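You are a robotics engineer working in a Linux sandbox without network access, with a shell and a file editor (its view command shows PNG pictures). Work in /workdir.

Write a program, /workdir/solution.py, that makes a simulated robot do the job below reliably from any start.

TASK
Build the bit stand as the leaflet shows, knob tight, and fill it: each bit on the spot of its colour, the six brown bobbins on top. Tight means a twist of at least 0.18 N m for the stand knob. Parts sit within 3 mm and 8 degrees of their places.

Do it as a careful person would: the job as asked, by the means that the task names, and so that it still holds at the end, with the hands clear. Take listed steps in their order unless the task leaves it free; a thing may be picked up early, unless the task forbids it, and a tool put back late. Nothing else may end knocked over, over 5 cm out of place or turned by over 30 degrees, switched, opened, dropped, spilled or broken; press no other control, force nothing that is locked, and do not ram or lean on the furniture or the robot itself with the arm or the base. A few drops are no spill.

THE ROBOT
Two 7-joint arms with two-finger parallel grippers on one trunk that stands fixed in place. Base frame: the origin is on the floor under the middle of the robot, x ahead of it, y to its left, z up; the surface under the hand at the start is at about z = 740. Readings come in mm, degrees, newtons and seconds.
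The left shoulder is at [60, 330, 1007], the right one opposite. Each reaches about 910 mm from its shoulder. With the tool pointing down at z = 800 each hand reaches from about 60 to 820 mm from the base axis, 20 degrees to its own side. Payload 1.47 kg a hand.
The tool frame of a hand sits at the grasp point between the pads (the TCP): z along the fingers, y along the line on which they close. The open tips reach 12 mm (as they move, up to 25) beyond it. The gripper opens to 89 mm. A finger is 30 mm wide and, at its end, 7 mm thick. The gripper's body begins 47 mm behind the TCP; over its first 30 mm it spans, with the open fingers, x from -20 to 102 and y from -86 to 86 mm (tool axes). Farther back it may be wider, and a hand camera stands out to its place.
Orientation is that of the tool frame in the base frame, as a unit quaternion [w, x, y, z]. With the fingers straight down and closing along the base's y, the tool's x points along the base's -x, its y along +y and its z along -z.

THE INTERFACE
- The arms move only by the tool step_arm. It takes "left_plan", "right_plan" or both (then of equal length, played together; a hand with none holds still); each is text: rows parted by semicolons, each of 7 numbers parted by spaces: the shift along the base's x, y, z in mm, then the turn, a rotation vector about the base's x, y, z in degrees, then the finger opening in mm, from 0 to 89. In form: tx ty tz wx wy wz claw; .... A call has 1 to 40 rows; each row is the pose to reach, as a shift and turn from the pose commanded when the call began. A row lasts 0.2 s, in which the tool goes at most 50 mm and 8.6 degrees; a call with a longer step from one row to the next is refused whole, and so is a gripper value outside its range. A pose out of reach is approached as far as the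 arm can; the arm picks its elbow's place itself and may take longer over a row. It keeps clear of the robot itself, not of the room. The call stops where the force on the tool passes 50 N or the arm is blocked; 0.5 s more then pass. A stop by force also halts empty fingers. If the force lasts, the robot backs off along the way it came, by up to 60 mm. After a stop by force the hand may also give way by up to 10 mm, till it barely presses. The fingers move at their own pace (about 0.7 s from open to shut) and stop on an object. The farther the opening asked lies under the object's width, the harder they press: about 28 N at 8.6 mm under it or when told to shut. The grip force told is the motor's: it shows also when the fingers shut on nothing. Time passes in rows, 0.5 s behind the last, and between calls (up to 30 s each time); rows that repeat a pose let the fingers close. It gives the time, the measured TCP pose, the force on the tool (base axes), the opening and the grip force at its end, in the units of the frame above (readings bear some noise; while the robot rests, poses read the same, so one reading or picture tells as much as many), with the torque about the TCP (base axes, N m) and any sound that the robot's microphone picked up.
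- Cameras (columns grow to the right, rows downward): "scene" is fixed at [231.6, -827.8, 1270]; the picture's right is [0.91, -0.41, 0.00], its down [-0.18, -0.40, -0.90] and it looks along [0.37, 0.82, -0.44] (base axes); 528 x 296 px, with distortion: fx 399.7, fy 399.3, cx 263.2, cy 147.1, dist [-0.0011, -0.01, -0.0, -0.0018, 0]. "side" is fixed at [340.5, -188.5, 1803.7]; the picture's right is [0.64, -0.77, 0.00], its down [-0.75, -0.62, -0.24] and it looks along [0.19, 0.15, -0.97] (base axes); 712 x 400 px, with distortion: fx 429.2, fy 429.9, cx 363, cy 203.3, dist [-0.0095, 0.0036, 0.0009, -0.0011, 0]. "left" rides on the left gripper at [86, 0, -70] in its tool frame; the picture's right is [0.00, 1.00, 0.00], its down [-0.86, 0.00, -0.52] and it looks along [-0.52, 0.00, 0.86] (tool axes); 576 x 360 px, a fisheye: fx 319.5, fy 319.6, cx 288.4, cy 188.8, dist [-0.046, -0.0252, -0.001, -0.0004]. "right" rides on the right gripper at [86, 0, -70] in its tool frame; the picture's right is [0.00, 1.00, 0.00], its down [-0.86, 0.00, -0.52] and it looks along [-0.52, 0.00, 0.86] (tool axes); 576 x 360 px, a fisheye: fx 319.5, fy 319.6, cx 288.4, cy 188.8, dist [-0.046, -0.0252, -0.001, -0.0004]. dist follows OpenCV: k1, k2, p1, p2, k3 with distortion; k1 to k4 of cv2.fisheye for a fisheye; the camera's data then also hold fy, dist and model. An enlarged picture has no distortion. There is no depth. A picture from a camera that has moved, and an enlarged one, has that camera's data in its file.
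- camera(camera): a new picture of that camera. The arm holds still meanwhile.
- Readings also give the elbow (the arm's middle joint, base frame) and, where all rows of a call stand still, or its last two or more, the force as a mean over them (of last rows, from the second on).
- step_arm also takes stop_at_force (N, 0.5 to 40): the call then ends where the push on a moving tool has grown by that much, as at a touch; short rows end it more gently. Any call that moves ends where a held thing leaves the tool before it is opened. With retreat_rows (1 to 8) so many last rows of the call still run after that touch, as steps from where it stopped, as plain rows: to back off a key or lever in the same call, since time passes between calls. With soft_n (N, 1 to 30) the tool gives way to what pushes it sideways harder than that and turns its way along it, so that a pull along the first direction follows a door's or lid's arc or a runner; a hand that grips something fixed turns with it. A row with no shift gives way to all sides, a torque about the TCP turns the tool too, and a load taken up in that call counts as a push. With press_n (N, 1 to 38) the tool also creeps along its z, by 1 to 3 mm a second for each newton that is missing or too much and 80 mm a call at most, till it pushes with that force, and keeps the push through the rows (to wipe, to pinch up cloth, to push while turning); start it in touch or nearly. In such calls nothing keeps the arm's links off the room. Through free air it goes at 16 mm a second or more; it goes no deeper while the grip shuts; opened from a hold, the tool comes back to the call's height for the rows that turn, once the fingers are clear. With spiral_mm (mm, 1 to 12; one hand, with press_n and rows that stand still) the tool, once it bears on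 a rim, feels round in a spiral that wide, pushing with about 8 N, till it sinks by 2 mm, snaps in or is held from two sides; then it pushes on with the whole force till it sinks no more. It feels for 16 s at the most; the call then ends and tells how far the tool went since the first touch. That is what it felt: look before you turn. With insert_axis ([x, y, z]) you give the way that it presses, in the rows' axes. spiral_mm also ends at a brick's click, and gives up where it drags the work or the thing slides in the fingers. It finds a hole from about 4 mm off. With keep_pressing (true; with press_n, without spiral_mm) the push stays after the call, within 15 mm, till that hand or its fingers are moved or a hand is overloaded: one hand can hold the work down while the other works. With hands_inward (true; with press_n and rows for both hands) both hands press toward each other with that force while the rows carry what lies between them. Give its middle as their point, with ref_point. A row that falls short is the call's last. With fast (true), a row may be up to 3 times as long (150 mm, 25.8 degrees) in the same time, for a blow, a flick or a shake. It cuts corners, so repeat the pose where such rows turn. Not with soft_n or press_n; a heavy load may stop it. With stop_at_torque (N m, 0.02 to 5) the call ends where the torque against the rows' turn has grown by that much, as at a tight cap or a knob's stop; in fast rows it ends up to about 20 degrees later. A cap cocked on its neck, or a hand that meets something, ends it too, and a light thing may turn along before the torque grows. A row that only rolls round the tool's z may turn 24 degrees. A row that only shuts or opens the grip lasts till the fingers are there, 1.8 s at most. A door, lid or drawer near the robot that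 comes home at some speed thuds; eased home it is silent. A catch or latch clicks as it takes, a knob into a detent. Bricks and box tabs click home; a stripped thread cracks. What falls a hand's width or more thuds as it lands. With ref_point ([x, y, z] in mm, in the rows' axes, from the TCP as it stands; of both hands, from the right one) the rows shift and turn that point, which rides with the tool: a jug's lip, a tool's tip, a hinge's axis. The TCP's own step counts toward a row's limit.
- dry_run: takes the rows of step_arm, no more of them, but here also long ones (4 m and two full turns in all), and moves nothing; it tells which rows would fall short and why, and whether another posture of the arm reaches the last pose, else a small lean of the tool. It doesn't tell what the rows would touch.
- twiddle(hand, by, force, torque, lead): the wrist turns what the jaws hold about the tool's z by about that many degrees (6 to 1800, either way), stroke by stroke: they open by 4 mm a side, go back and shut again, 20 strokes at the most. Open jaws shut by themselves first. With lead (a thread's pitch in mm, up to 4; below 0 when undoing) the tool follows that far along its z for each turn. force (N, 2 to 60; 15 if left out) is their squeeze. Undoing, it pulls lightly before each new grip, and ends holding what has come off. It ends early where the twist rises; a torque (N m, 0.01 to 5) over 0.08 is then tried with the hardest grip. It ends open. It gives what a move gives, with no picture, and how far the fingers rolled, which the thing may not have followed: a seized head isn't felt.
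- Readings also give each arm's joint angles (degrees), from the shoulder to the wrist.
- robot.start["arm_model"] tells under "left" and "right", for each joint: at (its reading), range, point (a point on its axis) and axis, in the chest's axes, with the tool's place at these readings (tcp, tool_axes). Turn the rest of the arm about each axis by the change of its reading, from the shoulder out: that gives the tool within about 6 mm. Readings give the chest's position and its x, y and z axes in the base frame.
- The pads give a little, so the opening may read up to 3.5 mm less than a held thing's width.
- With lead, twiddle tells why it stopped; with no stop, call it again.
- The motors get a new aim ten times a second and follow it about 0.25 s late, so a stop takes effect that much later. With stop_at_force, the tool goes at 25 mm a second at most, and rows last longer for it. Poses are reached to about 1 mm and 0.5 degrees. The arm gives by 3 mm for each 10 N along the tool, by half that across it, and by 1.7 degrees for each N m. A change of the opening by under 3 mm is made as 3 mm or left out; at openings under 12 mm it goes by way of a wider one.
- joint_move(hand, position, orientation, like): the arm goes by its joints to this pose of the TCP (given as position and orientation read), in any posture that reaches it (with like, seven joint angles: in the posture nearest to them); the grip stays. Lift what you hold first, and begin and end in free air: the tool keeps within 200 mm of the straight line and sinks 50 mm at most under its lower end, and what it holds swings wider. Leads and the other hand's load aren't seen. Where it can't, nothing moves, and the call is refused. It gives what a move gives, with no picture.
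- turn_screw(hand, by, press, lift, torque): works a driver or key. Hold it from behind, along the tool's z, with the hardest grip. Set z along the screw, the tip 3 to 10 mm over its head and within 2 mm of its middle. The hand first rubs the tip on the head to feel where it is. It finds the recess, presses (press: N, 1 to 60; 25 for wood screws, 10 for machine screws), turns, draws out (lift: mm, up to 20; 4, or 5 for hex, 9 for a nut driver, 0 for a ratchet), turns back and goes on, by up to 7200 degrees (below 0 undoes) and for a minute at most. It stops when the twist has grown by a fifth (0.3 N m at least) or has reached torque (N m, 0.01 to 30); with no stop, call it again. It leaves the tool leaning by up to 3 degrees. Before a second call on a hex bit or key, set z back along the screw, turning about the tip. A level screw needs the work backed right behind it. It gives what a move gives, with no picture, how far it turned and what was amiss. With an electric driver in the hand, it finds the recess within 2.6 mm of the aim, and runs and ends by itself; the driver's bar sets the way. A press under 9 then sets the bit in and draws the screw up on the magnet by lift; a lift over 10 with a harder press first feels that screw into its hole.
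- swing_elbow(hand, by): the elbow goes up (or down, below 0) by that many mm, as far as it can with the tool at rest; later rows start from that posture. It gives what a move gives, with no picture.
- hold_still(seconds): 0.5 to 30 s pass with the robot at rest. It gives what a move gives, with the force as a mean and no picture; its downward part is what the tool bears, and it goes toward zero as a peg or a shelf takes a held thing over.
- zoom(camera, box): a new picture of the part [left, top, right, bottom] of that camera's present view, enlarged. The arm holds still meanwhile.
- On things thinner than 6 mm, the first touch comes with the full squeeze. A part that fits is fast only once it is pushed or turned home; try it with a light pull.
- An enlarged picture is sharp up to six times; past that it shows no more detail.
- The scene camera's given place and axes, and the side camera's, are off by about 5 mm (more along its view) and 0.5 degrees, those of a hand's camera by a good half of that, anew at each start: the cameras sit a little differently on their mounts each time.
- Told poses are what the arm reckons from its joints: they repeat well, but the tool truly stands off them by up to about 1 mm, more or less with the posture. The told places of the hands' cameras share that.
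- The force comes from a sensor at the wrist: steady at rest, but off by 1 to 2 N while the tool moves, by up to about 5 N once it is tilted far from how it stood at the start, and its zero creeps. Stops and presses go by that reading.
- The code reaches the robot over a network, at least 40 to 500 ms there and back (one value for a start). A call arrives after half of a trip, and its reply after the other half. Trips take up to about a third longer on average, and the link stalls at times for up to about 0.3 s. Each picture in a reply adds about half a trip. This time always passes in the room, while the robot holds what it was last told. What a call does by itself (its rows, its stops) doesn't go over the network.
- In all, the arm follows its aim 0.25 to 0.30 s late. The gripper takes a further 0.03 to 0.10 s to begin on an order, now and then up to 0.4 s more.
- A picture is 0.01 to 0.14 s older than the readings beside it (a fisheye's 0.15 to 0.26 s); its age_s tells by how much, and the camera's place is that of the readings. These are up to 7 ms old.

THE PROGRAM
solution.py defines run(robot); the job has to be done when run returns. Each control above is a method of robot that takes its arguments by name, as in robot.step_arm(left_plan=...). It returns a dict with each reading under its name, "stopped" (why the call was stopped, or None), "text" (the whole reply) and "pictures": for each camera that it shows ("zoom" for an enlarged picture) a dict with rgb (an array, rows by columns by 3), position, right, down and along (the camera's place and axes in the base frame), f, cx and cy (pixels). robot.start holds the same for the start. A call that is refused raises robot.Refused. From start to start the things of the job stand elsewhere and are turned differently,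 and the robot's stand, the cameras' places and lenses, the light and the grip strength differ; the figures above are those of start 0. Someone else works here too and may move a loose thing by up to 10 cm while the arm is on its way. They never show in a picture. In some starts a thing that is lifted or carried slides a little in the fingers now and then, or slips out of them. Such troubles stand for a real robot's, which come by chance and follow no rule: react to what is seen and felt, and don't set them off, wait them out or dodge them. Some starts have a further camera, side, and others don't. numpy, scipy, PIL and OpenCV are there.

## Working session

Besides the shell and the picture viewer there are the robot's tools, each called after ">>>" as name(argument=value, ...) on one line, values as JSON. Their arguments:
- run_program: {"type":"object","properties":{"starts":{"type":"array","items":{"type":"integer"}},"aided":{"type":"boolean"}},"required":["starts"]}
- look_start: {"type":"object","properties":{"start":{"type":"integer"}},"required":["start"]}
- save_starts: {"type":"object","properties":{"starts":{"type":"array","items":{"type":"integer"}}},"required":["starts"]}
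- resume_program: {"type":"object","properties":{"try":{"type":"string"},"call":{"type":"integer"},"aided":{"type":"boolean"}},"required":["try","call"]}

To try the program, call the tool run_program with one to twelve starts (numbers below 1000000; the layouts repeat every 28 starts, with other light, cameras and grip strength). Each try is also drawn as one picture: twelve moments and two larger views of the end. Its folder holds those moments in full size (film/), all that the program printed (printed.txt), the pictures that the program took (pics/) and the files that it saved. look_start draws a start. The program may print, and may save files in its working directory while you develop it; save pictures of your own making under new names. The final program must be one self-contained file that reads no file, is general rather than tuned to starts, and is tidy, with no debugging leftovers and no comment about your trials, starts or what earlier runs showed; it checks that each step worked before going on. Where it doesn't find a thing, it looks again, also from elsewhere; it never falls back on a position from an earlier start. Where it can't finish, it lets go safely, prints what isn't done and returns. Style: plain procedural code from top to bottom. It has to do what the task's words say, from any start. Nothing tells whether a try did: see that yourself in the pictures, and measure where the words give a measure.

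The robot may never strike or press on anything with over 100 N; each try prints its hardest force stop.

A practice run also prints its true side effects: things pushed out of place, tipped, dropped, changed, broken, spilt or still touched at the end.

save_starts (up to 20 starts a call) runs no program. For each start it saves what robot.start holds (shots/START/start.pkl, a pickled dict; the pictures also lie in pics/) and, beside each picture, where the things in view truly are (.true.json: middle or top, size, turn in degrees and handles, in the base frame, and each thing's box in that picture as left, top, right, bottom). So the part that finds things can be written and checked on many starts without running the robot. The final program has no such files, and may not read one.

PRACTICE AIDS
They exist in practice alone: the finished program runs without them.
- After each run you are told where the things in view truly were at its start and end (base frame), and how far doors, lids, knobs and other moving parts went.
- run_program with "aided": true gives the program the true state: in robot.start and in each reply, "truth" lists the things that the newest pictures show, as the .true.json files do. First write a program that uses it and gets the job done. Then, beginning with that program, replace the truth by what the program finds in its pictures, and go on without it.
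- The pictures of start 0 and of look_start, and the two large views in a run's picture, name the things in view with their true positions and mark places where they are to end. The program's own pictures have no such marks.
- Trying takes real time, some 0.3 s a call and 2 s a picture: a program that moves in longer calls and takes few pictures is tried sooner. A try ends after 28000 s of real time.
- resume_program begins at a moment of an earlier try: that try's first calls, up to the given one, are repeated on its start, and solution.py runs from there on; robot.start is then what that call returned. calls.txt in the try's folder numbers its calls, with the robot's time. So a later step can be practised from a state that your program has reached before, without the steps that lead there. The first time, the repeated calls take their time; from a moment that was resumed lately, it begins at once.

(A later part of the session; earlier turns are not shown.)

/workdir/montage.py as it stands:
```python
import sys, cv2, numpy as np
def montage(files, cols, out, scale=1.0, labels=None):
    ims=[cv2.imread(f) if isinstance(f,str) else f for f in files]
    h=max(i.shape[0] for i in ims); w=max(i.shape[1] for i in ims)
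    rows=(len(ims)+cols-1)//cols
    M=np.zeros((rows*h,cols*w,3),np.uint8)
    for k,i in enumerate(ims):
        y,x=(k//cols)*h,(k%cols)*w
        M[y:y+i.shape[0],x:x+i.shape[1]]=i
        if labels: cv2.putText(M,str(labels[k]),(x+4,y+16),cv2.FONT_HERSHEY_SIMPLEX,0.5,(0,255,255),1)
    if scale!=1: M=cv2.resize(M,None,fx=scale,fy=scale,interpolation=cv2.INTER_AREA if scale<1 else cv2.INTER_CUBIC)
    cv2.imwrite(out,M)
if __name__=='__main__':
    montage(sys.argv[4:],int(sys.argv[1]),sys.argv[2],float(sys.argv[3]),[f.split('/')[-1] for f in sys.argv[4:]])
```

```bash
cd /workdir && cat src/g_plan.py
```

```text
# ---------------------------------------------------------------- what the hand must keep clear of

FINGER_BOXES = np.array([  # from and to along the tool's x, y (outward from the pad) and z
    [-16, 16, 0, 7, -15.5, 25], [-8, 8, 7, 14, -15.5, 17], [-15, 15, 2, 18, -47, -15], [-8, 8, 2, 31, -47, -18], [-9, 9, 2, 52, -60, -34]])
BODY_BOXES = np.array([
    [-26, 26, 0, 54, -80, -45], [-41, 41, 0, 58, -290, -78], [-56, -30, 0, 16, -120, -77], [73, 118, 0, 18, -106, -58], [38, 93, 0, 18, -125, -85]])
FINGER_GAP = 2.5  # on each side of a part while the hand is open
STAND_OFF = 130.0  # from which the hand comes in to hold the base


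def skin(profile, centre=(0, 0), spacing=4.0):
    """Points all over the flank of a turned body."""
    heights, radii = np.transpose(profile)
    levels = np.linspace(heights[0], heights[-1], int(np.ptp(heights) / spacing) + 2)
    return np.vstack([ring(r, z, centre, int(2 * np.pi * r / spacing) + 2) for z, r in zip(levels, np.interp(levels, heights, radii))])


def posts_skin(feet):
    return np.vstack([skin([(foot[2] + 6, 4.9), (foot[2] + SOCKET_HEIGHT, 4.9)], foot, 6.5) for foot in feet])


def slab_rim(size, spacing):
    points = grid(*(np.linspace(-side / 2, side / 2, int(side / spacing)) for side in size), [0]).reshape(-1, 3)
    return points[(np.abs(points[:, :2]) >= np.array(size) / 2).any(1)]


SKINS = {kind: [skin(profile) for profile in profiles] for kind, profiles in PROFILES.items()}
SKINS["tier"][0] = np.vstack([ring(45, -46, count=50), ring(45, -35, count=70), posts_skin(TIER_SOCKETS - 46 * UP)])
BASE_SKIN = np.vstack([ring(BASE_RADIUS, -1, count=140), posts_skin(BASE_SOCKETS), skin([(0, 4), (ROD_HEIGHT, 4)])])
LEAFLET_SKIN = grid(np.r_[0:40:8, 40:298:16], np.linspace(-210, 210, 43), [3]).reshape(-1, 3)


def obstacles(without=None):
    """Points on everything near the table. Beyond the mat's ends there may be clutter, except right around the part left out."""
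    clutter = placed(world.mat, grid(np.arange(-260, 200, 18), np.r_[-560:-400:18, 416:580:18], [20, 42]).reshape(-1, 3))
    points = [clutter if without is None else clutter[length(flat(clutter - without.p)) > 60]]
    points += [placed(world.base, BASE_SKIN), placed(world.mat, slab_rim(MAT_SIZE, 8))]
    points += [placed(rack, np.vstack([slab_rim(rack.size, 5), posts_skin(rack.posts)])) for rack in world.racks]
    points += [snag + ring(20, 0) for snag in world.snags]
    points += [placed(part, np.vstack(SKINS[part.kind])) for part in fitted() + loose_parts() if part is not without]
    if world.leaflet:
        points.append(placed(world.leaflet, LEAFLET_SKIN))
    return np.vstack(points)


def hand_boxes(width):
    """The hand as boxes on one side of its middle, with the fingers anywhere from open to shut on this width."""
    fingers = FINGER_BOXES + np.array([0, 0, width / 2, width / 2 + FINGER_GAP, 0, 0])
    return np.vstack([fingers, BODY_BOXES]).reshape(-1, 3, 2)


def ground_gap(p, R, width):
    """For rows of tool poses, how far the hand stays above the ground."""
    boxes = hand_boxes(width)
    tips = [(side * (12 + 4 * np.sin(a)), y, 21 + 4 * np.cos(a)) for side in (-1, 1) for y in boxes[0, 1] for a in (0, 0.52, 1.05, 1.57)]
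    points = np.vstack([tips] + [grid(*box).reshape(-1, 3) for box in boxes[1:]])
    points = np.vstack([points, points * [1, -1, 1]])
    points = p[:, None] + points @ R.transpose(0, 2, 1)
    gaps = points[..., 2] - world.base.p[2]
    low = gaps < 5
    gaps[low] = points[low, 2] - ground(points[low])
    return gaps.min(1)


def air_merit(p, R, width, points):
    """For rows of tool poses, 0 to 3 by how far the hand stays from these points as it comes down; minus infinity if it grazes one."""
    gaps = np.full(len(p), 6.0)
    for box in hand_boxes(width):
        corners = p[:, None] + grid(box[0], [-box[1, 1], box[1, 1]], box[2]).reshape(-1, 3) @ R.transpose(0, 2, 1)
        near = points[(points > corners.min((0, 1)) - 6).all(1) & (points < corners.max((0, 1)) + [6, 6, 40]).all(1)]
        rows = np.flatnonzero(gaps > 0)
        local = ((near - p[rows, None]) @ R[rows]).astype(np.float32)
        for lift in (0, 11, 22, 35):
            x, y, z = np.moveaxis(local - lift * R[rows, None, 2].astype(np.float32), 2, 0)
            squares = sum(np.maximum(np.abs(v - np.float32(ends.mean())) - np.float32(np.ptp(ends) / 2), 0) ** 2
                          for v, ends in zip((x, np.abs(y), z), box))
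            gaps[rows] = np.minimum(gaps[rows], np.sqrt(squares.min(1, initial=36)))
    return np.where(gaps > 0.6, 3 * np.sqrt(gaps / 6), -np.inf)


def reach_merit(hand, p, R):
    """For rows of tool poses, 0 to 2 by how freely the arm gets there from cruising height; minus infinity where it cannot."""
    if len(p) == 0:
        return np.zeros(0)
    joints, spare = postures(hand, np.vstack([p, above(hand, p, R)]), np.vstack([R, R]))
    spare = spare.reshape(2, -1).min(0)
    smooth = np.abs(joints[:len(p)] - joints[len(p):]).max(1) < 75
    bent = np.minimum(np.abs(joints[:len(p), 5]), 15) / 15  # a straight wrist makes small moves unsteady
    return np.where((spare > 8) & smooth, np.minimum(spare, 25) / 25 + bent, -np.inf)


def pose_merit(hand, p, R, width, points, fall):
    """For rows of tool poses, how well the open hand fits there, if need be this much higher; minus infinity where it does not."""
    lift = np.maximum(1 - ground_gap(p, R, width), 0)
    p = p + np.outer(lift, UP)
    merit = np.where((R[:, 2, 2] < -0.35) & (lift <= fall), 0, -np.inf)
    rows = np.flatnonzero(merit == 0)
    merit[rows] = reach_merit(hand, p[rows], R[rows])
    for rows in np.array_split(np.flatnonzero(merit >= 0), np.sum(merit >= 0) // 60 + 1):
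        if len(rows):
            merit[rows] += air_merit(p[rows], R[rows], width, points)
    return merit - lift / 3, p


# ---------------------------------------------------------------- choosing grips and places
# A grip is the pose of a part in the tool's frame. At a lean of 0 the tool points down the part's axis;
# at a lean above 0 the part's lower end points to the camera's side.

FITTING_LEANS = {"spacer": (25, 30, 35), "tier": (0, 10, 20), "knob": (0,)} | {colour: (20, 25, 30, 35) for colour in HEADS}
CARRYING_LEANS = np.arange(-165, 181, 15)
PAD_SPOTS = grid([-13, -11, -9, -6, 0, 6, 9, 11, 13], [0], [22, 21, 20, 18.5, 17, 14]).reshape(-1, 3)
ROLLS = np.r_[0:360:15, -7.5, 7.5, -22.5, 22.5, 172.5, 187.5, 157.5, 202.5]


def grip_of(kind, lean, spot=(-11, 0, 18.5), station=0.0):
    """The grip in which the pads' spot bears on the part this far above its waist."""
    R = turn([0, 180 + lean, 0])
    return Record(kind=kind, p=spot - station * R[:, 2], R=R, lean=lean, station=station, width=2 * SHANK if station else girth(kind))


def tool_poses(p, R, grip):
    """The tool poses that hold the gripped part at rows of poses."""
    R = R @ grip.R.T
    return p - R @ grip.p, R


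def grasps(hand, part, leans, stations=(0.0,), spots=PAD_SPOTS):
    """The ways to pick the part up, as (merit, grip, tool position, tool rotation); the best one for each lean and station."""
    ends = (1, -1) if part.kind == "spacer" else (1,)
    rolls = np.vstack([frame(end * part.R[:, 2], [1e-3, 2e-4, -1]) @ spin(ROLLS) for end in ends])
    others, found = obstacles(without=part), []
    for station in stations:
        own = SKINS[part.kind][1 if station else 0] if station or part.kind == "tier" else np.empty((0, 3))
        points = np.vstack([others, placed(part, own)])
        grips, R = zip(*[(grip, roll @ grip.R.T) for grip in (grip_of(part.kind, lean, 17 * UP, station) for lean in leans) for roll in rolls])
        R, touch = np.array(R), part.p + station * part.R[:, 2]
        reach = np.where((R[:, 2, 2] < -0.4) & (np.abs(R[:, 2, 1]) < 0.55), 0, -np.inf)
        reach[reach == 0] = reach_merit(hand, touch - R[reach == 0] @ (17 * UP), R[reach == 0])
        for lean in leans:
            rows = [i for i, grip in enumerate(grips) if grip.lean == lean and reach[i] >= 0]
            i, k = grid(rows, range(len(spots))).reshape(-1, 2).astype(int).T
            p = touch - np.einsum("nij,nj->ni", R[i], spots[k])
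            overlap = np.minimum(np.array([15, 23.5]) - np.abs(spots[k][:, ::2]), 9)
            merit = reach[i] - np.sum(6 / overlap, 1) - 2 * np.abs(R[i, 2, 1]) - 1.5 * (station != 0) + world.chance.normal(0, world.doubt, len(i))
            rows = np.flatnonzero(ground_gap(p, R[i], grips[0].width) > 0.6)
            if len(rows):
                merit = merit[rows] + air_merit(p[rows], R[i[rows]], grips[0].width, points)
                best = rows[merit.argmax()]
                if merit.max() > -np.inf:
                    found.append((merit.max(), grip_of(part.kind, lean, spots[k[best]], station), p[best], R[i[best]]))
    return found


def best_fitting(hand, job, grip, without=None):
    """The best way to hold the gripped part in its place on the stand, as (merit, tool position, tool rotation)."""
    seat = seat_of(job)
    angles = np.arange(0, 360, 5)
    p, R = tool_poses(seat.p, seat.R @ spin(angles), grip)
    points = obstacles(without)
    merit, p = pose_merit(hand, p, R, grip.width, points, 10)
    if job.kind == "tier":
        merit += 2 * (angles % 60 == 0)
    if job.kind in HEADS:
        mouth = seat.p + (SOCKET_HEIGHT - WAIST[job.kind]) * UP
        high = points[points[:, 2] > mouth[2] + 5] - mouth
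        sight = unit(p + R @ CAMERA_AT - mouth)
        misses = np.sqrt(np.maximum(length(high) ** 2 - np.maximum(sight @ high.T, 0) ** 2, 0)).min(1, initial=8)
        merit += 3 * (misses / 8 - 1) + 3 * np.minimum(np.abs(R[:, 1, 1]) - 0.7, 0)  # also to be seen from the side
    return merit.max(), p[merit.argmax()], R[merit.argmax()]


def free_spots(part):
    """Some roomy spots on and before the mat, the best first, with their merits; those near the part count for more."""
    points = obstacles(without=part)
    spots = placed(world.mat, grid(np.arange(-235, 126, 30), np.arange(-270, 271, 30), [0]).reshape(-1, 3))
    room = np.array([length(flat(points - spot)).min() for spot in spots]) - (part.kind == "tier") * 30
    free = (room > 42) & (ground(spots) < world.mat.p[2] + 1)
    spots, merit = spots[free], np.minimum(room[free], 60) / 30 - length(flat(spots[free] - part.p)) / 300
    chosen = []
    for i in np.argsort(-merit):
        if len(chosen) < 8 and all(length(spots[i] - spots[k]) > 70 for k in chosen):
            chosen.append(i)
    if not chosen:
        raise Setback("there is no free place to put a part down")
    return spots[chosen], merit[chosen]


def resting_places(part, hands):
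    """Free places and poses in which the part is easy to pick up anew with one of these hands, as rows of (merit, p, R)."""
    points, (spots, merit) = obstacles(without=part), free_spots(part)
    angles = np.arange(0, 360, 20)
    attitudes = [(frame(heading(angles), UP), 30, 0)] * (part.kind != "tier")
    attitudes += [(spin(angles), FITTING_LEANS[part.kind][0], 3)] * (part.kind in SEATS)
    places = []
    for R, lean, bonus in attitudes:
        i, k = grid(range(len(spots)), range(len(R))).reshape(-1, 2).astype(int).T
        p = at_height(spots[i], (ground(spots[i]) + depth_below(part.kind, R[k, :, 2]))[:, None])
        grip = grip_of(part.kind, lean)
        ease = np.max([pose_merit(hand, *tool_poses(p, R[k] @ spin(180), grip), grip.width, points, 2)[0] for hand in hands], 0)
        if bonus:
            ease = np.repeat(ease.reshape(-1, len(R)).max(1), len(R))
        total = merit[i] + ease + bonus
        places += [(total[n], p[n], R[k[n]] @ spin(roll)) for n in np.argsort(-total)[:40] if total[n] > -np.inf for roll in (0, 180)]
    if not places:
        raise Setback("there is no free place to put a part down")
    return tuple(map(np.array, zip(*places)))


def best_resting(hand, places, grip, without=None):
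    """The best way to put the gripped part down, as (merit, tool position, tool rotation)."""
    grip = changed(grip, R=frame(grip.R[:, 2], np.cross([0, 1, 0], grip.R[:, 2])))
    p, R = tool_poses(places[1], places[2], grip)
    merit, p = pose_merit(hand, p, R, grip.width, obstacles(without), 15)
    merit += places[0]
    return merit.max(), p[merit.argmax()], R[merit.argmax()]


def best_of(choices):
    """Of choices that begin with their merit, the rest of the best feasible one, or None."""
    best = max(choices, key=lambda choice: choice[0], default=[-np.inf])
    return best[1:] if best[0] > -np.inf else None


def plan_fitting(part, job):
    """The hands that can fit the part, and the best grasp that serves for that as it lies, if any."""
    hands, choices = set(), []
    for hand in HANDS:
        merits = {lean: best_fitting(hand, job, grip_of(part.kind, lean, (-9 * (lean > 0), 0, 17)), part)[0] for lean in FITTING_LEANS[part.kind]}
        leans = [lean for lean, merit in merits.items() if merit > -np.inf]
        if leans:
            hands.add((max(merits.values()), hand))
            spots = PAD_SPOTS[PAD_SPOTS[:, 0] < -5] if part.kind == "spacer" else PAD_SPOTS  # the rod must pass behind the hand
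            choices += [(merit + best_fitting(hand, job, grip, part)[0], hand, grip, p, R)
                        for merit, grip, p, R in grasps(hand, part, leans, spots=spots)]
    if not hands:
        raise Setback(f"no hand can reach the place of the {job.name}")
    return [hand for merit, hand in hands if merit > max(hands)[0] - 1.5], best_of(choices)


def plan_shifting(part, places):
    """The best grasp with which the part can be put down in one of these places, if any; by a bit's shank if its head is hemmed in."""
    rated = []
    for stations in ([0], [-12, -19, -27])[:1 + (part.kind in HEADS)]:
        choices = [(merit, hand, *rest) for hand in HANDS for merit, *rest in grasps(hand, part, CARRYING_LEANS, stations)]
        choices.sort(key=lambda choice: -choice[0])
        for merit, hand, grip, p, R in choices[:20]:
            ease = best_resting(hand, places, grip, part)[0]
            if ease > -np.inf:
                rated.append((merit + ease, hand, grip, p, R))
            if len(rated) >= 8 and part.kind in HEADS:
                break
        if rated and choices[0][0] > -1:
            break
    return best_of(rated)


def shut_hand_at(points, R):
    """For rows of tool rotations, the tool positions that put the lowest place of the shut fingers on these points."""
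    tips = np.vstack([points for points, _ in finger_shape(0)]) @ R.transpose(0, 2, 1)
    lowest = tips[..., 2:] < tips[..., 2:].min(1, keepdims=True) + 0.5
    return points - np.sum(tips * lowest, 1) / lowest.sum(1)


def plan_steadying(hand):
    """The tool pose from which the shut fingers can press on the rim of the base, clear of the other hand as it turns the knob."""
    angle, lean, roll = grid(np.arange(18, 360, 36), [45, 53, 60], [0, 90, 180, 270]).reshape(-1, 3).T
    outward = heading(angle) @ world.base.R.T
    R = frame(-outward * np.tan(np.radians(lean))[:, None] - UP, UP) @ spin(roll)
    p = shut_hand_at(world.base.p + (BASE_RADIUS - 8) * outward + 6 * UP, R)
    swept = pose(other(hand))[0] + skin([(-35, 45), (15, 50), (20, 85), (40, 85), (45, 130), (130, 130), (300, 90)], spacing=12)
    merit = pose_merit(hand, p, R, 0, np.vstack([obstacles(), swept]), 0)[0] + reach_merit(hand, p - STAND_OFF * R[:, :, 2], R)
    merit += 5 * outward @ unit([-0.3, side_of(hand), 0])
    if merit.max() == -np.inf:
        raise Setback("the base cannot be held")
    return p[merit.argmax()], R[merit.argmax()]


def plan_shove(part):
    """A stroke of the shut fingers that pushes a hemmed-in part to where it has more room, as (hand, start, rotation, stroke)."""
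    others, own = obstacles(without=part), placed(part, np.vstack(SKINS[part.kind]))
    near = others[(length(flat(others - part.p)) < 120) & (others[:, 2] > own[:, 2].min() + 3)]
    near = np.vstack([near, part.p + 1000 * UP + [200, 0, 0]])
    choices = []
    for way in heading(np.arange(0, 360, 15)):
        room = [length(flat(near[:, None] - own[::5] - k * way)).min() for k in (0, 6, 15, 30)]
        if min(room[1:]) < min(room[0], 2) - 0.5:
            continue
        lean, roll = grid([-15, 0, 15, 30], [0, 90, 180, 270]).reshape(-1, 2).T
        R = frame(np.outer(np.tan(np.radians(lean)), way) - UP, way) @ spin(roll)
        head = placed(part, SKINS[part.kind][-1])
        behind = part.p + (((head - part.p) @ way).min() - 4 - np.where(roll % 180, 12, 18))[:, None] * way
        p = shut_hand_at(at_height(behind, own[:, 2].min() + 2.5), R)
        for hand in HANDS:
            start, raised = pose_merit(hand, p, R, 0, np.vstack([others, own]), 4)
            merit = start + np.min([pose_merit(hand, raised + k * way, R, 0, others, 0)[0] for k in (12, 24, 36)], 0)
            i = merit.argmax()
            choices.append((merit[i] + min(room[-1], 20) / 3 + world.chance.normal(0, world.doubt), hand, raised[i], R[i], 36 * way))
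    return best_of(choices)
```

```bash
cd /workdir && cat src/h_act.py
```

```text
# ---------------------------------------------------------------- picking up and putting down

HOVER = 32.0  # height above a grasp from which the part is measured once more
KNOB_TORQUE = 0.26  # N m
AIMS = (-0.6, -0.6, -2.2, 1.0, -1.4, 0.2)  # beyond a socket's middle, along the line of sight, for one push after another


def aligned(R, axis, wanted):
    """The rotation R, turned by the least amount that brings the axis onto the wanted one."""
    return Rotation.align_vectors([wanted], [axis])[0].as_matrix() @ R


def angle_between(one, another):
    return np.degrees(np.arccos(np.clip(one @ another, -1, 1)))


def look_at(hand, part):
    middle = part.p - 16 * part.R[:, 2] * (part.kind not in ("spacer", "knob"))
    return look(hand, middle, 130 if part.kind == "tier" else 72)


def ready(hand, width):
    rise(hand)
    set_claw(hand, width)


def hover_over(part, hand, grip, p, R):
    """Brings the open hand over a grasp and measures the part from there."""
    ready(hand, grip.width + 2 * FINGER_GAP)
    travel(hand, p + HOVER * UP, R)
    if (R @ grip.R)[:, 2] @ part.R[:, 2] < 0:
        part = changed(part, R=part.R @ turn([180, 0, 0]))
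    view, seen = look_at(hand, part), part
    for leeway in (2.5, 1):
        tilts = freedom(turns=(leeway, leeway, leeway * (part.kind == "tier")), axes=seen.R)
        seen = refit([view], seen, np.vstack([freedom((leeway, leeway, 0)), tilts]))
    if seen.score < 0.4 or length(seen.p - part.p) > 10:
        raise Setback(f"the {part.kind} part is not where it was")
    return seen


def take_hold(part, hand, grip):
    """From just above the part: lowers the hand around it and grips it."""
    R = pose(hand)[1]
    R = aligned(R, R @ grip.R[:, 2], part.R[:, 2])
    p = part.p - R @ grip.p
    glide(hand, p + HOVER * UP, R)
    feel_down(hand, pose(hand)[0][2] - p[2])
    held = within(*pose(hand), part)
    if not on_pads(held.p + grip.station * held.R[:, 2]) or pose(hand)[0][2] > p[2] + 5:
        raise Surprise(f"the hand met something beside the {part.kind} part")
    held.p[1] = -grip.station * held.R[1, 2]
    set_claw(hand, 0)
    rig.grip = changed(grip, hand=hand, p=held.p, R=held.R)


def on_pads(point):
    return abs(point[0]) < 15.5 and point[2] < 24


def pick(part, hand, grip):
    take_hold(part, hand, grip)
    nudge(hand, 50 * UP)
    check_grip()


def held_part(view=None):
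    return out_of(*((view.tcp, view.tool) if view else pose(rig.grip.hand)), rig.grip)


def lower_end(part):
    return part.p - WAIST[part.kind] * part.R[:, 2]


def mouth_of(seat):
    return lower_end(seat) + (SOCKET_HEIGHT - 0.3) * UP


def held_tip():
    return lower_end(held_part())


def still_held():
    return opening(rig.grip.hand) > rig.grip.width - 7


def side_view():
    """The parked hand's view of the held part, lined up by the holding fingers, and the finger that stands before the part."""
    hand = rig.grip.hand
    p, R = pose(hand)
    view = look(open_wide(other(hand)), p + 20 * R[:, 2], 120, wait=0)
    facing = R[:, 1] @ unit(view.eye - p)
    far, near = [points for points, _ in finger_shape(opening(hand))[2:]][::1 if facing > 0 else -1]
    seen, _, score = fit([view], [(far, 1), (near, 2)], p, R, freedom((3, 3, 0), axes=frame(p - view.eye)))
    if abs(facing) > 0.4 and score > 0.35:
        return changed(view, eye=view.eye + p - seen), near @ R.T + p
    return None, None


def check_grip(view=None, side=None, finger=None):
    """Makes sure that the part is still in the fingers, and measures how it sits there.
    The hand's own view tells little along its line of sight; for that there is the side view."""
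    grip = rig.grip
    if not still_held():
        raise Setback(f"the {grip.kind} part is not in the fingers")
    view = view or look_at(grip.hand, held_part())
    part, shape = held_part(view), None
    if not grip.station and grip.kind in HEADS:
        limit = np.array([99, opening(grip.hand) / 2, 99])  # the pads sink into the head
        shape = [((np.clip(placed(grip, points), -limit, limit) - grip.p) @ grip.R, rank) for points, rank in SHAPES[grip.kind]]
    tilts = freedom(turns=(3, 1, 3), axes=view.tool)
    seen = refit([view], part, np.vstack([freedom((1.2, 1.2, 0), axes=frame(part.p - view.eye)), tilts]), shape=shape)
    slid = refit([view], part, across_sight(view, part, 3.5, 9, 3), shape=shape)
    if slid.score > seen.score + 0.12:
        seen = slid
    if seen.score < 0.3:
        raise Setback(f"the {grip.kind} part is not to be seen in the fingers")
    if side:
        turned = refit([side], seen, freedom((1.5, 0, 1.5), (0, 6, 0), view.tool), [finger])
        both = refit([view, side], turned, freedom((1, 0.5, 1), (1, 1, 1), view.tool), [finger], shape)
        if turned.score > 0.35 and both.score > seen.score - 0.1:
            seen = both
    held = within(view.tcp, view.tool, seen)
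    rig.grip = changed(grip, p=held.p, R=held.R)


def release():
    """Opens the fingers a little; gives the part as it was let go."""
    part = held_part()
    rig.grip, world.last_seen = None, part.p
    set_claw(part.hand, part.width + 2 * FINGER_GAP)
    return part


def put_down(hands):
    """Lays the held part on a free place, so that one of these hands can pick it up for fitting."""
    hand = rig.grip.hand
    for _ in range(3):
        merit, p, R = best_resting(hand, resting_places(held_part(), hands), rig.grip)
        if merit == -np.inf:
            break
        try:
            travel(hand, p + 15 * UP, R)
            if feel_down(hand, 17, force=2) > 7:
                part = release()
                world.parts.insert(0, Record(kind=part.kind, p=part.p, R=part.R, score=0.9))
                return rise(hand)
        except Surprise:
            find_stand()
        world.snags.append(p + R @ rig.grip.p)
    raise Setback(f"the {rig.grip.kind} part cannot be put down as it is held")


def shove(part, hand, p, R, stroke):
    ready(hand, 0)
    travel(hand, p, R)
    play(hand, rows_to(hand, p + stroke, stride=3), stop_at_force=4)
    nudge(hand, -3 * unit(stroke))
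    rise(hand)
    world.last_seen = part.p = part.p + 0.6 * stroke


def let_go():
    """After a setback: sets down what a hand may still hold, and takes the hands up."""
    rig.busy = None
    if rig.grip and still_held():
        hand = rig.grip.hand
        try:
            put_down(HANDS)
        except Setback as setback:
            print("setting it down as it is:", setback)
    if rig.grip and still_held():
        try:
            travel(hand, at_height(free_spots(held_part())[0][0], world.table + 130), pose(hand)[1])
        except Setback as setback:
            print("setting it down right here:", setback)
        feel_down(hand, pose(hand)[0][2] - world.table - 15, force=2)
        release()
    if rig.grip:
        world.last_seen, rig.grip = pose(rig.grip.hand)[0], None
    for hand in sorted(HANDS, key=lambda hand: -pose(hand)[0][2]):
        rise(hand)


# ---------------------------------------------------------------- fitting parts to the stand

def upright_at(point, R, tolerance=0.0):
    """The tool pose, near the rotation R, that holds the part upright with its lower end at this point."""
    axis = R @ rig.grip.R[:, 2]
    if angle_between(axis, UP) > tolerance:
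        R = aligned(R, axis, UP)
    return point - R @ lower_end(rig.grip), R


def steer(point, **options):
    """Takes the held part's lower end to a point nearby."""
    hand = rig.grip.hand
    p, R = upright_at(point, pose(hand)[1], 1.5)
    if length(turn_between(pose(hand)[1], R)) > 10:
        raise Surprise(f"the {rig.grip.kind} part has turned in the fingers")
    glide(hand, p, R, **options)


def screens_in(view, but=None):
    parts = [part for part in fitted() if part.kind != but] + ([held_part(view)] if rig.grip else [])
    return [body for part in parts for body in bodies(part)] + [placed(world.base, ROD_SHAPE[0][0])]


def sight_stand(views, on_tier, base):
    """The base's pose from these views of its sockets or of the tier's, near the given pose."""
    mount, shape = base, BASE_SHAPE
    if on_tier:
        mount, shape = out_of(base.p, base.R, job_of("tier")), SHAPES["tier"]
    p, R, score = fit(views, shape, mount.p, mount.R, freedom((2, 2, 0.8), (0, 0, 1.2)), screens_in(views[-1], "tier" if on_tier else None))
    if score < 0.35:
        raise Surprise("the stand is not where it was")
    base = out_of(p, R, within(mount.p, mount.R, base))
    world.base = Record(p=at_height(base.p, world.base.p[2]), R=base.R)
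    return base


def sight_socket(job):
    """From high over the socket: brings the held bit's tip just over its mouth; gives that mouth and the way in which it is seen."""
    hand, on_tier = rig.grip.hand, job.kind == "brown"
    first = look(hand, mouth_of(seat_of(job)) + 25 * UP, 150)
    check_grip(first, *side_view())
    base = sight_stand([first], on_tier, world.base)
    steer(placed(base, mouth_of(job)) + 6 * UP, stop_at_force=4)
    view = look(hand, placed(base, mouth_of(job)) + 18 * UP, 80)
    check_grip(view)
    mouth = placed(sight_stand([first, view], on_tier, base), mouth_of(job))
    ways = freedom((0.7, 0.7, 0), axes=frame(mouth - view.eye))
    mouth, _, score = fit([view], socket_shape(-SOCKET_HEIGHT * UP), mouth, np.eye(3), ways, bodies(held_part(view)), (1, 0.3))
    if score < 0.3:
        raise Surprise("the socket is not where it was")
    return mouth, unit(flat(mouth - view.eye))


def push_in(mouth):
    """Lowers the bit slowly and yieldingly, so that the socket's funnel can guide it; tells whether it went in."""
    sunk = (mouth - held_tip())[2]
    for _ in range(4):
        depth, stride = (9, 0.4) if sunk < 5 else (19, 1.2)
        gain = feel_down(rig.grip.hand, depth - sunk, force=9, stride=stride, soft_n=1.5)
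        sunk = (mouth - held_tip())[2]
        if not 0.8 < sunk < SOCKET_HEIGHT - 0.5 or gain < 0.3:
            break
    return sunk > 5


def insert_bit(job, R):
    """Steers the held bit's tip over its socket by sight and pushes it home; gives its seat as it was sighted."""
    hand = rig.grip.hand
    travel(hand, *upright_at(mouth_of(seat_of(job)) + 42 * UP, R))
    for offset in AIMS:
        mouth, onward = sight_socket(job)
        if length(flat(mouth - held_tip())) < 2.5:
            for _ in range(2):
                if length(flat(mouth + offset * onward - held_tip())) > 0.6:
                    steer(mouth + offset * onward + 4 * UP)
            if push_in(mouth):
                return changed(job, p=mouth - mouth_of(job) + job.p, R=np.eye(3))
        nudge(hand, (mouth + 42 * UP - held_tip())[2] * UP)
    raise Setback(f"the {job.name} does not go into its socket")


def find_rod(job, R):
    """Sights the top of the rod from two sides, past the held part; gives where it is."""
    hand, top = rig.grip.hand, world.base.p + ROD_HEIGHT * UP
    p, R = upright_at(top + 22 * UP, R)
    stations = p - unit(flat(R[:, 0])) * (55 if job.kind == "tier" else 10) + np.outer([-50, -25, 0, 25, 50], R[:, 1])
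    stations = stations[postures(hand, stations, np.array([R] * 5))[1] > 5][:4]
    if len(stations) < 2:
        raise Setback("the rod cannot be sighted from here")
    travel(hand, stations[0], R)
    views = [look(hand, top - 25 * UP, 90)]
    glide(hand, stations[-1], R)
    views.append(look(hand, top - 25 * UP, 90))
    parts = [changed(part, p=part.p - world.base.p) for part in fitted() if part.kind in SEATS]
    shape = ROD_SHAPE + [(body, 4) for part in parts for body in bodies(part)[:2]]
    foot, _, score = fit(views, shape, world.base.p, np.eye(3), freedom((2.5, 2.5, 1)), bodies(held_part(views[-1])))
    if score < 0.35:
        raise Surprise("the stand is not where it was")
    world.base.p = at_height(foot, world.base.p[2])
    return foot + ROD_HEIGHT * UP


def set_on_rod(job, R):
    """Brings the held part's hole down over the top of the rod; gives where that top is."""
    top = find_rod(job, R)
    steer(top + 15 * UP)
    check_grip()
    steer(top + 6 * UP)
    if length(flat(top - held_tip())) > 0.5:
        steer(top + 5 * UP)
    feel_down(rig.grip.hand, 20)
    return top


def slide_down_rod(job, R):
    hand, top = rig.grip.hand, set_on_rod(job, R)
    if (top - held_tip())[2] < 5:
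        play(hand, np.zeros((2, 6)), press_n=8, spiral_mm=5, insert_axis=[0, 0, -1])
    if (top - held_tip())[2] < 5:
        raise Surprise(f"the {job.name} does not go onto the rod")
    seat = changed(job, p=top - ROD_HEIGHT * UP + job.p, R=held_part().R)
    feel_down(hand, (held_part().p - seat.p)[2] + 2, force=6, soft_n=4)
    return seat


def run_down(hand, seat):
    """Turns the knob till it stands its torque without giving any more; tells whether it came to that."""
    rig.grip = None
    for _ in range(7):
        reply = command("twiddle", hand=hand, by=1800, force=15, torque=KNOB_TORQUE, lead=THREAD_PITCH)
        rig.claw[hand], seat.p = opening(hand), at_height(pose(hand)[0], seat.p[2])
        if not reply["stopped"]:
            knob = seen_in_seat([look_at(hand, seat)], seat)
            if not knob:
                raise Surprise("the knob is not on the rod")
            nudge(hand, np.clip((knob.p - pose(hand)[0])[2] + 13, -5, 0) * UP)
        elif "torque" in reply["stopped"] and abs(reply["fingers rolled"]) < 10:
            return True
    return False


def tighten(job, seat):
    """Screws the gripped knob tight while the other hand holds the base."""
    hand, helper = rig.grip.hand, other(rig.grip.hand)
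    p, R = plan_steadying(helper)
    rig.busy = hand
    ready(helper, 0)
    travel(helper, p - STAND_OFF * R[:, 2], R)
    try:
        glide(helper, p, stop_at_force=4)
        feel_down(helper, 10)
        play(helper, np.zeros((4, 6)), press_n=14, insert_axis=[0, 0, -1], keep_pressing=True)
        job.placed, world.stand_known = True, False
        job.tight = run_down(hand, seat)
    finally:
        nudge(helper, 6 * UP)
        glide(helper, p - STAND_OFF * R[:, 2])
        park(helper)
        rig.busy = None


def screw_on_knob(job, R):
    seat = changed(job, p=set_on_rod(job, R) - ROD_HEIGHT * UP + job.p, R=np.eye(3))
    tighten(job, seat)
    return seat


def seen_in_seat(views, seat, highest=10):
    """The part as the views show it at its seat or up to this much above, or None if it is not there."""
    ways = np.vstack([freedom((0.6, 0.6, 2.5)), freedom(turns=(1.5, 1.5, 5 * (seat.kind == "tier")))])
    screens = [solid([(-1, 4.9), (SOCKET_HEIGHT, 4.9)]) + lower_end(seat)] * (seat.kind in HEADS)
    screens += [body for part in fitted() if part.step > max(seat.step, 1) for body in bodies(part)]
    fits = [refit(views, changed(seat, p=seat.p + lift * UP), ways, screens) for lift in np.arange(0, highest + 1, 5)]
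    seen = max(fits, key=lambda part: part.score)
    if seen.score > 0.42 and length(flat(seen.p - seat.p)) < 3.5:
        return seen


def inspect(job):
    """Looks from above whether the job's part is at or above its seat."""
    seat = seat_of(job)
    highest = ROD_HEIGHT - SEATS[job.kind] if job.kind in SEATS else SOCKET_HEIGHT
    return seen_in_seat(stereo(seat.p, 170), seat, highest)


def accept(job, seen, seat):
    """Counts the job as done if its part was seen right down in its seat."""
    job.done = bool(seen) and abs(seen.p - seat.p)[2] < 2 and (job.kind != "knob" or job.tight)
    if job.done:
        world.last_seen = None
        if job.kind == "tier":
            turn_tier(seen.R)
    return job.done


def leave_in_seat(job, seat, hand):
    """Lets go of the part and looks whether it sits in its place."""
    job.placed = True
    if rig.grip:
        release()
    nudge(hand, 25 * UP)
    seen = seen_in_seat([look_at(hand, seat)], seat)
    rise(hand)
    if not accept(job, seen, seat):
        raise Surprise(f"the {job.name} is not right in its place")


def press_home(job, part, hand, grip):
    """Grips a part that stands high in its place, or a knob that is not tight, and finishes the work."""
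    seat = changed(job, p=at_height(part.p, seat_of(job).p[2]), R=part.R)
    take_hold(part, hand, grip)
    try:
        if job.kind == "knob":
            tighten(job, seat)
        else:
            feel_down(hand, (part.p - seat.p)[2] + 7, force=min(9 + 3 * job.setbacks, 20), soft_n=3)
    finally:
        if rig.grip:
            release()
    leave_in_seat(job, seat, hand)


def fit_part(job):
    """Puts the held part in its place on the stand."""
    hand = rig.grip.hand
    way = {"spacer": slide_down_rod, "tier": slide_down_rod, "knob": screw_on_knob}.get(job.kind, insert_bit)
    for attempts_left in (2, 1, 0):
        merit, _, R = best_fitting(hand, job, rig.grip)
        if merit == -np.inf:
            raise Setback(f"the {job.name} cannot be fitted as it is held")
        try:
            seat = way(job, R)
        except Surprise as surprise:
            if not (attempts_left and rig.grip):
                raise
            print(f"{job.name}: {surprise}")
            find_stand()
        else:
            return leave_in_seat(job, seat, hand)
```

```bash
cd /workdir && cat exp3.py && cat trial.py && cat dev.py && cat off.py
```

```text
import trial, main as M, numpy as np
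from main import *
def insert_bit(job,R):
    hand=rig.grip.hand
    travel(hand, *upright_at(mouth_of(seat_of(job)) + 42 * UP, R))
    for u,v in ((0,0),(2,0),(-2,0),(0,0),(-3,0),(1,0),(0,0),(-1,0)):
        mouth,s=M.sight_socket(job); t=np.cross(UP,s); B=np.array([s,t,UP])
        aim=mouth+u*s+v*t
        for _ in range(2):
            if length(flat(aim-held_tip()))>0.6: steer(aim+4*UP)
        rel=lambda:B@(held_tip()-mouth)
        out=f'TRY {job.kind} t2 tilt{B@held_part().R[:,2]*57} from{rel()}'
        for n in range(2):
            feel_down(hand,rel()[2]+8,force=9,stride=0.4,soft_n=1.5); out+=f' {rel()}'
            if rel()[2]<-4.5 or rel()[2]>-0.8: break
        print(out)
        play(hand,rows_to(hand,pose(hand)[0]+(5-rel()[2])*UP,stride=1.5),soft_n=1.5)
        nudge(hand,(42-rel()[2])*UP)
    return ins(job,R)
ins=M.insert_bit
M.insert_bit=insert_bit
run=trial.run
"dev wrapper around main: logs, keeps annotated pictures and a pickle of state per call"
import sys; sys.path.insert(0,'/workdir')
from dev import *
import dev, main as M, copy
import json
OPT=json.load(open('/workdir/opt.json'))
MAIN=[None]
def nice(x):
    if isinstance(x,M.Record): return '<'+' '.join(f'{k}={nice(v) if k!="R" else nice(v[:,2])}' for k,v in vars(x).items() if k in('kind','p','R','score','lean','station','hand'))+'>'
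    if isinstance(x,(list,tuple)): return '['+', '.join(nice(v) for v in x[:8])+']'
    if isinstance(x,float): return '%.2f'%x
    if isinstance(x,np.ndarray) and x.shape==(3,3): return 'z'+str(x[:,2])
    return str(x)
def hook(robot):
    depth=[0]; pend=[]
    def flush():
        while pend:
            v,name=pend.pop(0); keep(name,v.dbg); del v.dbg
    look0=M.look
    def look(hand,target,span,**k):
        v=look0(hand,target,span,**k); v.n=robot.n; v.box=[rgb_of(v)]; v.name=f'{robot.n:04d}_{sys._getframe(1).f_code.co_name}'; save(v); return v
    def save(v):
        os.makedirs('dbg',exist_ok=True); cv2.imwrite(f'dbg/{v.name}.jpg',v.box[0],[cv2.IMWRITE_JPEG_QUALITY,85])
    M.look=look
    fit0=M.fit
    def fit(views,shape,p,R,ways,screens=(),scales=(1,.3,.1)):
        r=fit0(views,shape,p,R,ways,screens,scales); who=sys._getframe(1).f_code.co_name
        if who=='refit': who=sys._getframe(2).f_code.co_name
        if who not in('detect','find_tier','<genexpr>','seen_in_seat','find_slab','find_leaflet'):
            print(f'      fit {who} n{[v.n for v in views][-3:]} d{r[0]-p} t{M.turn_between(R,r[1])} s{r[2]:.2f}')
            v=views[-1]; v.k=getattr(v,'k',0)+1; draw(v,shape,r[0],r[1],v.box[0],[(0,255,0),(0,0,255),(255,255,0),(255,0,255)][(v.k-1)%4],screens); save(v)
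        return r
    M.fit=fit
    def wrap(name,after=None):
        f=getattr(M,name)
        def g(*a,**k):
            t=time.time(); r=f(*a,**k); 
            if after: after(r,a,time.time()-t)
            return r
        setattr(M,name,g)
    def stock(r,a,t):
        print(f'   stock {t:.1f}s',' '.join(f'{p.kind}{p.score*100:.0f}@{p.p[0]:.0f},{p.p[1]:.0f},{p.p[2]:.0f}/{p.R[2,2]:.1f}' for p in r if p.score>.55))
        for v in a[0]:
            for p in r:
                if p.score>.55: draw(v,M.SHAPES[p.kind],p.p,p.R,v.box[0])
            save(v)
    wrap('take_stock',stock)
    wrap('plan_fitting',lambda r,a,t:print(f'   plan_fitting {t:.1f}s',nice(a[0]),nice(r)))
    wrap('plan_shifting',lambda r,a,t:print(f'   plan_shifting {t:.1f}s',nice(r)))
    wrap('seen_in_seat',lambda r,a,t:print('      seat',a[1].kind,r and (r.p-a[1].p,round(r.score,2))) or r and [ (draw(v,M.SHAPES[r.kind],r.p,r.R,v.box[0]),save(v)) for v in a[0]])
    wrap('check_grip',lambda r,a,t:print('      grip',nice(M.rig.grip)))
    wrap('calibrate_on_base',lambda r,a,t:print('   cal',a[0],M.rig.offset[a[0]],M.rig.wood[a[0]],r))
    f0=M.feel_down
    def feel_down(*a,**k):
        r=f0(*a,**k); L=sys._getframe(1).f_locals
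        if 'mouth' in L: print('      sunk',L['mouth']-M.held_tip())
        return r
    M.feel_down=feel_down
    w0=M.work_on
    def work_on(job):
        print(f'=== {job.name} call {robot.n} t{M.rig.readings["t"]:.0f} real {time.time()-T0:.0f} cpu {time.process_time():.0f}')
        os.makedirs('state',exist_ok=True); pickle.dump((vars(M.world),{k:v for k,v in vars(M.rig).items() if k in('offset','wood','claw','grip','busy')}),open(f'state/{robot.n}.pkl','wb'))
        return w0(job)
    M.work_on=work_on
    d0=M.do_step; only=OPT.get('only',{}).get(str(start_no()))
    if only: M.do_step=lambda jobs: d0([j for j in jobs if j.kind in only])
    l0=M.let_go; count=[0]
    def let_go():
        count[0]+=1; l0()
        if count[0]>=OPT.get('setbacks',12): raise Cut('too many setbacks')
    M.let_go=let_go
    robot.deadline=T0+OPT.get('real',3000)
def resume(robot,tag,n):
    import off
    now=robot.start; robot.n=n; c0=M.connect
    def connect(r):
        r.start=pickle.load(open(f'/workdir/shots/{tag.split("_")[1]}/start.pkl','rb')); c0(r); M.rig.readings.update(now)
    M.connect=connect; M.get_bearings=lambda: off.restore(tag,n)
def run(robot):
    global T0; T0=time.time()
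    robot=begin(robot); hook(robot)
    if OPT.get('resume'): resume(robot,*OPT['resume'])
    try: (MAIN[0] or M.run)(robot)
    except (Exception,Cut): print(traceback.format_exc())
    print(f'END calls {robot.n} real {time.time()-T0:.0f} cpu {time.process_time():.0f}')
"dev harness: logs calls, keeps views"
import sys,os,time,pickle,traceback
import numpy as np,cv2
import main as M
from off import draw,rgb_of
np.set_printoptions(precision=2,suppress=True,linewidth=220)
class Cut(BaseException): pass
class Proxy:
    def __init__(s,r): s._r=r; s.start=r.start; s.Refused=r.Refused; s.n=0; s.verbose=True; s.deadline=1e18
    def __getattr__(s,name):
        f=getattr(s._r,name)
        def g(**k):
            t=time.time(); s.n+=1
            if t>s.deadline: raise Cut('time')
            try: r=f(**k)
            except s.Refused as e:
                print(f'   #{s.n} {name} REFUSED {e}'); s.n-=1; raise
            h=k.get('hand') or k.get('camera') or ('left' if 'left_plan' in k else 'right' if 'right_plan' in k else None)
            if name not in('zoom','hold_still','camera','dry_run') and s.verbose:
                o={a:b for a,b in k.items() if a not in('hand','left_plan','right_plan','orientation','like','position')}
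                n=k[h+'_plan'].count(';')+1 if name=='step_arm' else ''
                print(f"   #{s.n} {name} {h[0]}{n} {o or ''} t{r['t']:.0f} p{np.array(r[h+'_position'])} w{r[h+'_grip_width']} g{r[h+'_gripper_force']} F{np.array(r[h+'_ft_force'])} M{r[h+'_moment'][2]} J{np.array(r[h+'_joint angles']).round().astype(int)}",('STOP '+str(r['stopped'])) if r['stopped'] else '', '|'.join(l for l in r['text'].split('\n') if not l.startswith(('left_','right_','t:','chest','stopped','stops so','hardest')) and 'joints allow' not in l)[:400])
            return r
        return g
def begin(robot):
    tag=os.path.basename(os.getcwd())
    sys.stdout=open('log.txt','w',buffering=1)
    return Proxy(robot)
def keep(name,im):
    os.makedirs('dbg',exist_ok=True); keep.n=getattr(keep,'n',0)+1
    cv2.imwrite(f'dbg/{keep.n:03d}_{name}.jpg',im,[cv2.IMWRITE_JPEG_QUALITY,90])
NAME={'barrel stone':'pink','bullet stone':'orange','ball stone':'blue','cup stone':'green','saucer stone':'grey','felt cone':'white','rubber point':'black','bristle wheel':'yellow','flap wheel':'red','buffing wheel':'purple','sanding bobbin':'brown'}
def true_pose(t):
    a=np.radians(t['yaw']-90); tl=np.radians(t['tilt']); z=np.array([np.cos(a)*np.sin(tl),np.sin(a)*np.sin(tl),np.cos(tl)])
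    return np.array(t['centre'])-z*t['size'][2]/2,M.frame(z)
def truths(s):
    import glob,json
    seen={}
    for f in glob.glob(f'/workdir/shots/{s}/**/*.true.json',recursive=True):
        d=json.load(open(f))
        for t in (d if isinstance(d,list) else d['things']): seen[t['name'],tuple(t['centre'])]=t
    return list(seen.values())
def start_no(): return int(os.path.basename(os.getcwd()).split('start')[1].split('_')[0])
"offline helpers"
import pickle,numpy as np,cv2,time
import main as M
from main import *
from montage import montage
np.set_printoptions(precision=2,suppress=True,linewidth=200)
def fake(s=0):
    st=pickle.load(open(f'/workdir/shots/{s}/start.pkl','rb')); connect(Record(start=st,Refused=KeyError)); return st
def rgb_of(view,g=0.7): return np.clip((np.clip(np.exp(view.image)-12,0,255)[...,::-1]/255.)**g*255,0,255).astype(np.uint8).copy()
def draw(view,shape,p,R,im=None,col=(0,255,0),screens=()):
    if im is None: im=rgb_of(view)
    X,N=outline(view,shape,p,R,screens)
    for u,v in project(view,X): cv2.circle(im,(int(round(u)),int(round(v))),0,col,-1)
    return im

import glob,json,re
from PIL import Image
def rundir(tag): return sorted(glob.glob(f'/workdir/runs/{tag.split("_")[0].zfill(3)}_start{tag.split("_")[1]}*'))[0]
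def restore(tag,n):
    d=rundir(tag); ks=sorted(int(f.split('/')[-1][:-4]) for f in glob.glob(d+'/state/*.pkl')); k=max([k for k in ks if k<=n] or ks[:1])
    w,r=pickle.load(open(f'{d}/state/{k}.pkl','rb')); vars(world).update(w); vars(rig).update(r)
def picture(tag,n,hand,width):
    zs=[int(l.split()[0]) for l in open(rundir(tag)+'/calls.txt') if l.split()[-1]=='zoom']; fs=sorted(glob.glob(rundir(tag)+'/pics/*_zoom.json'),key=lambda f:int(f.split('/')[-1].split('_')[0]))
    f=fs[zs.index(n-(tag[:2]=='12')*sum(int(k)<n for k in re.findall(r'#(\d+) \w+ REFUSED',open(rundir(tag)+'/log.txt').read())))][:-5]; pic=json.load(open(f+'.json')); pic['rgb']=np.array(Image.open(f+'.png').convert('RGB'))
    rig.readings[hand+'_grip_width']=width; v=view_of(pic,hand); v.n=n; return v
def nums(s): return np.array(s.split(),float)
def sheet(ims,W=320,labels=None,out='/workdir/tmp/m.png'):
    ims=[cv2.resize(im,None,fx=W/max(im.shape[:2]),fy=W/max(im.shape[:2]),interpolation=cv2.INTER_AREA) for im in ims]; montage(ims,min(len(ims),1280//W),out,1,labels)
```

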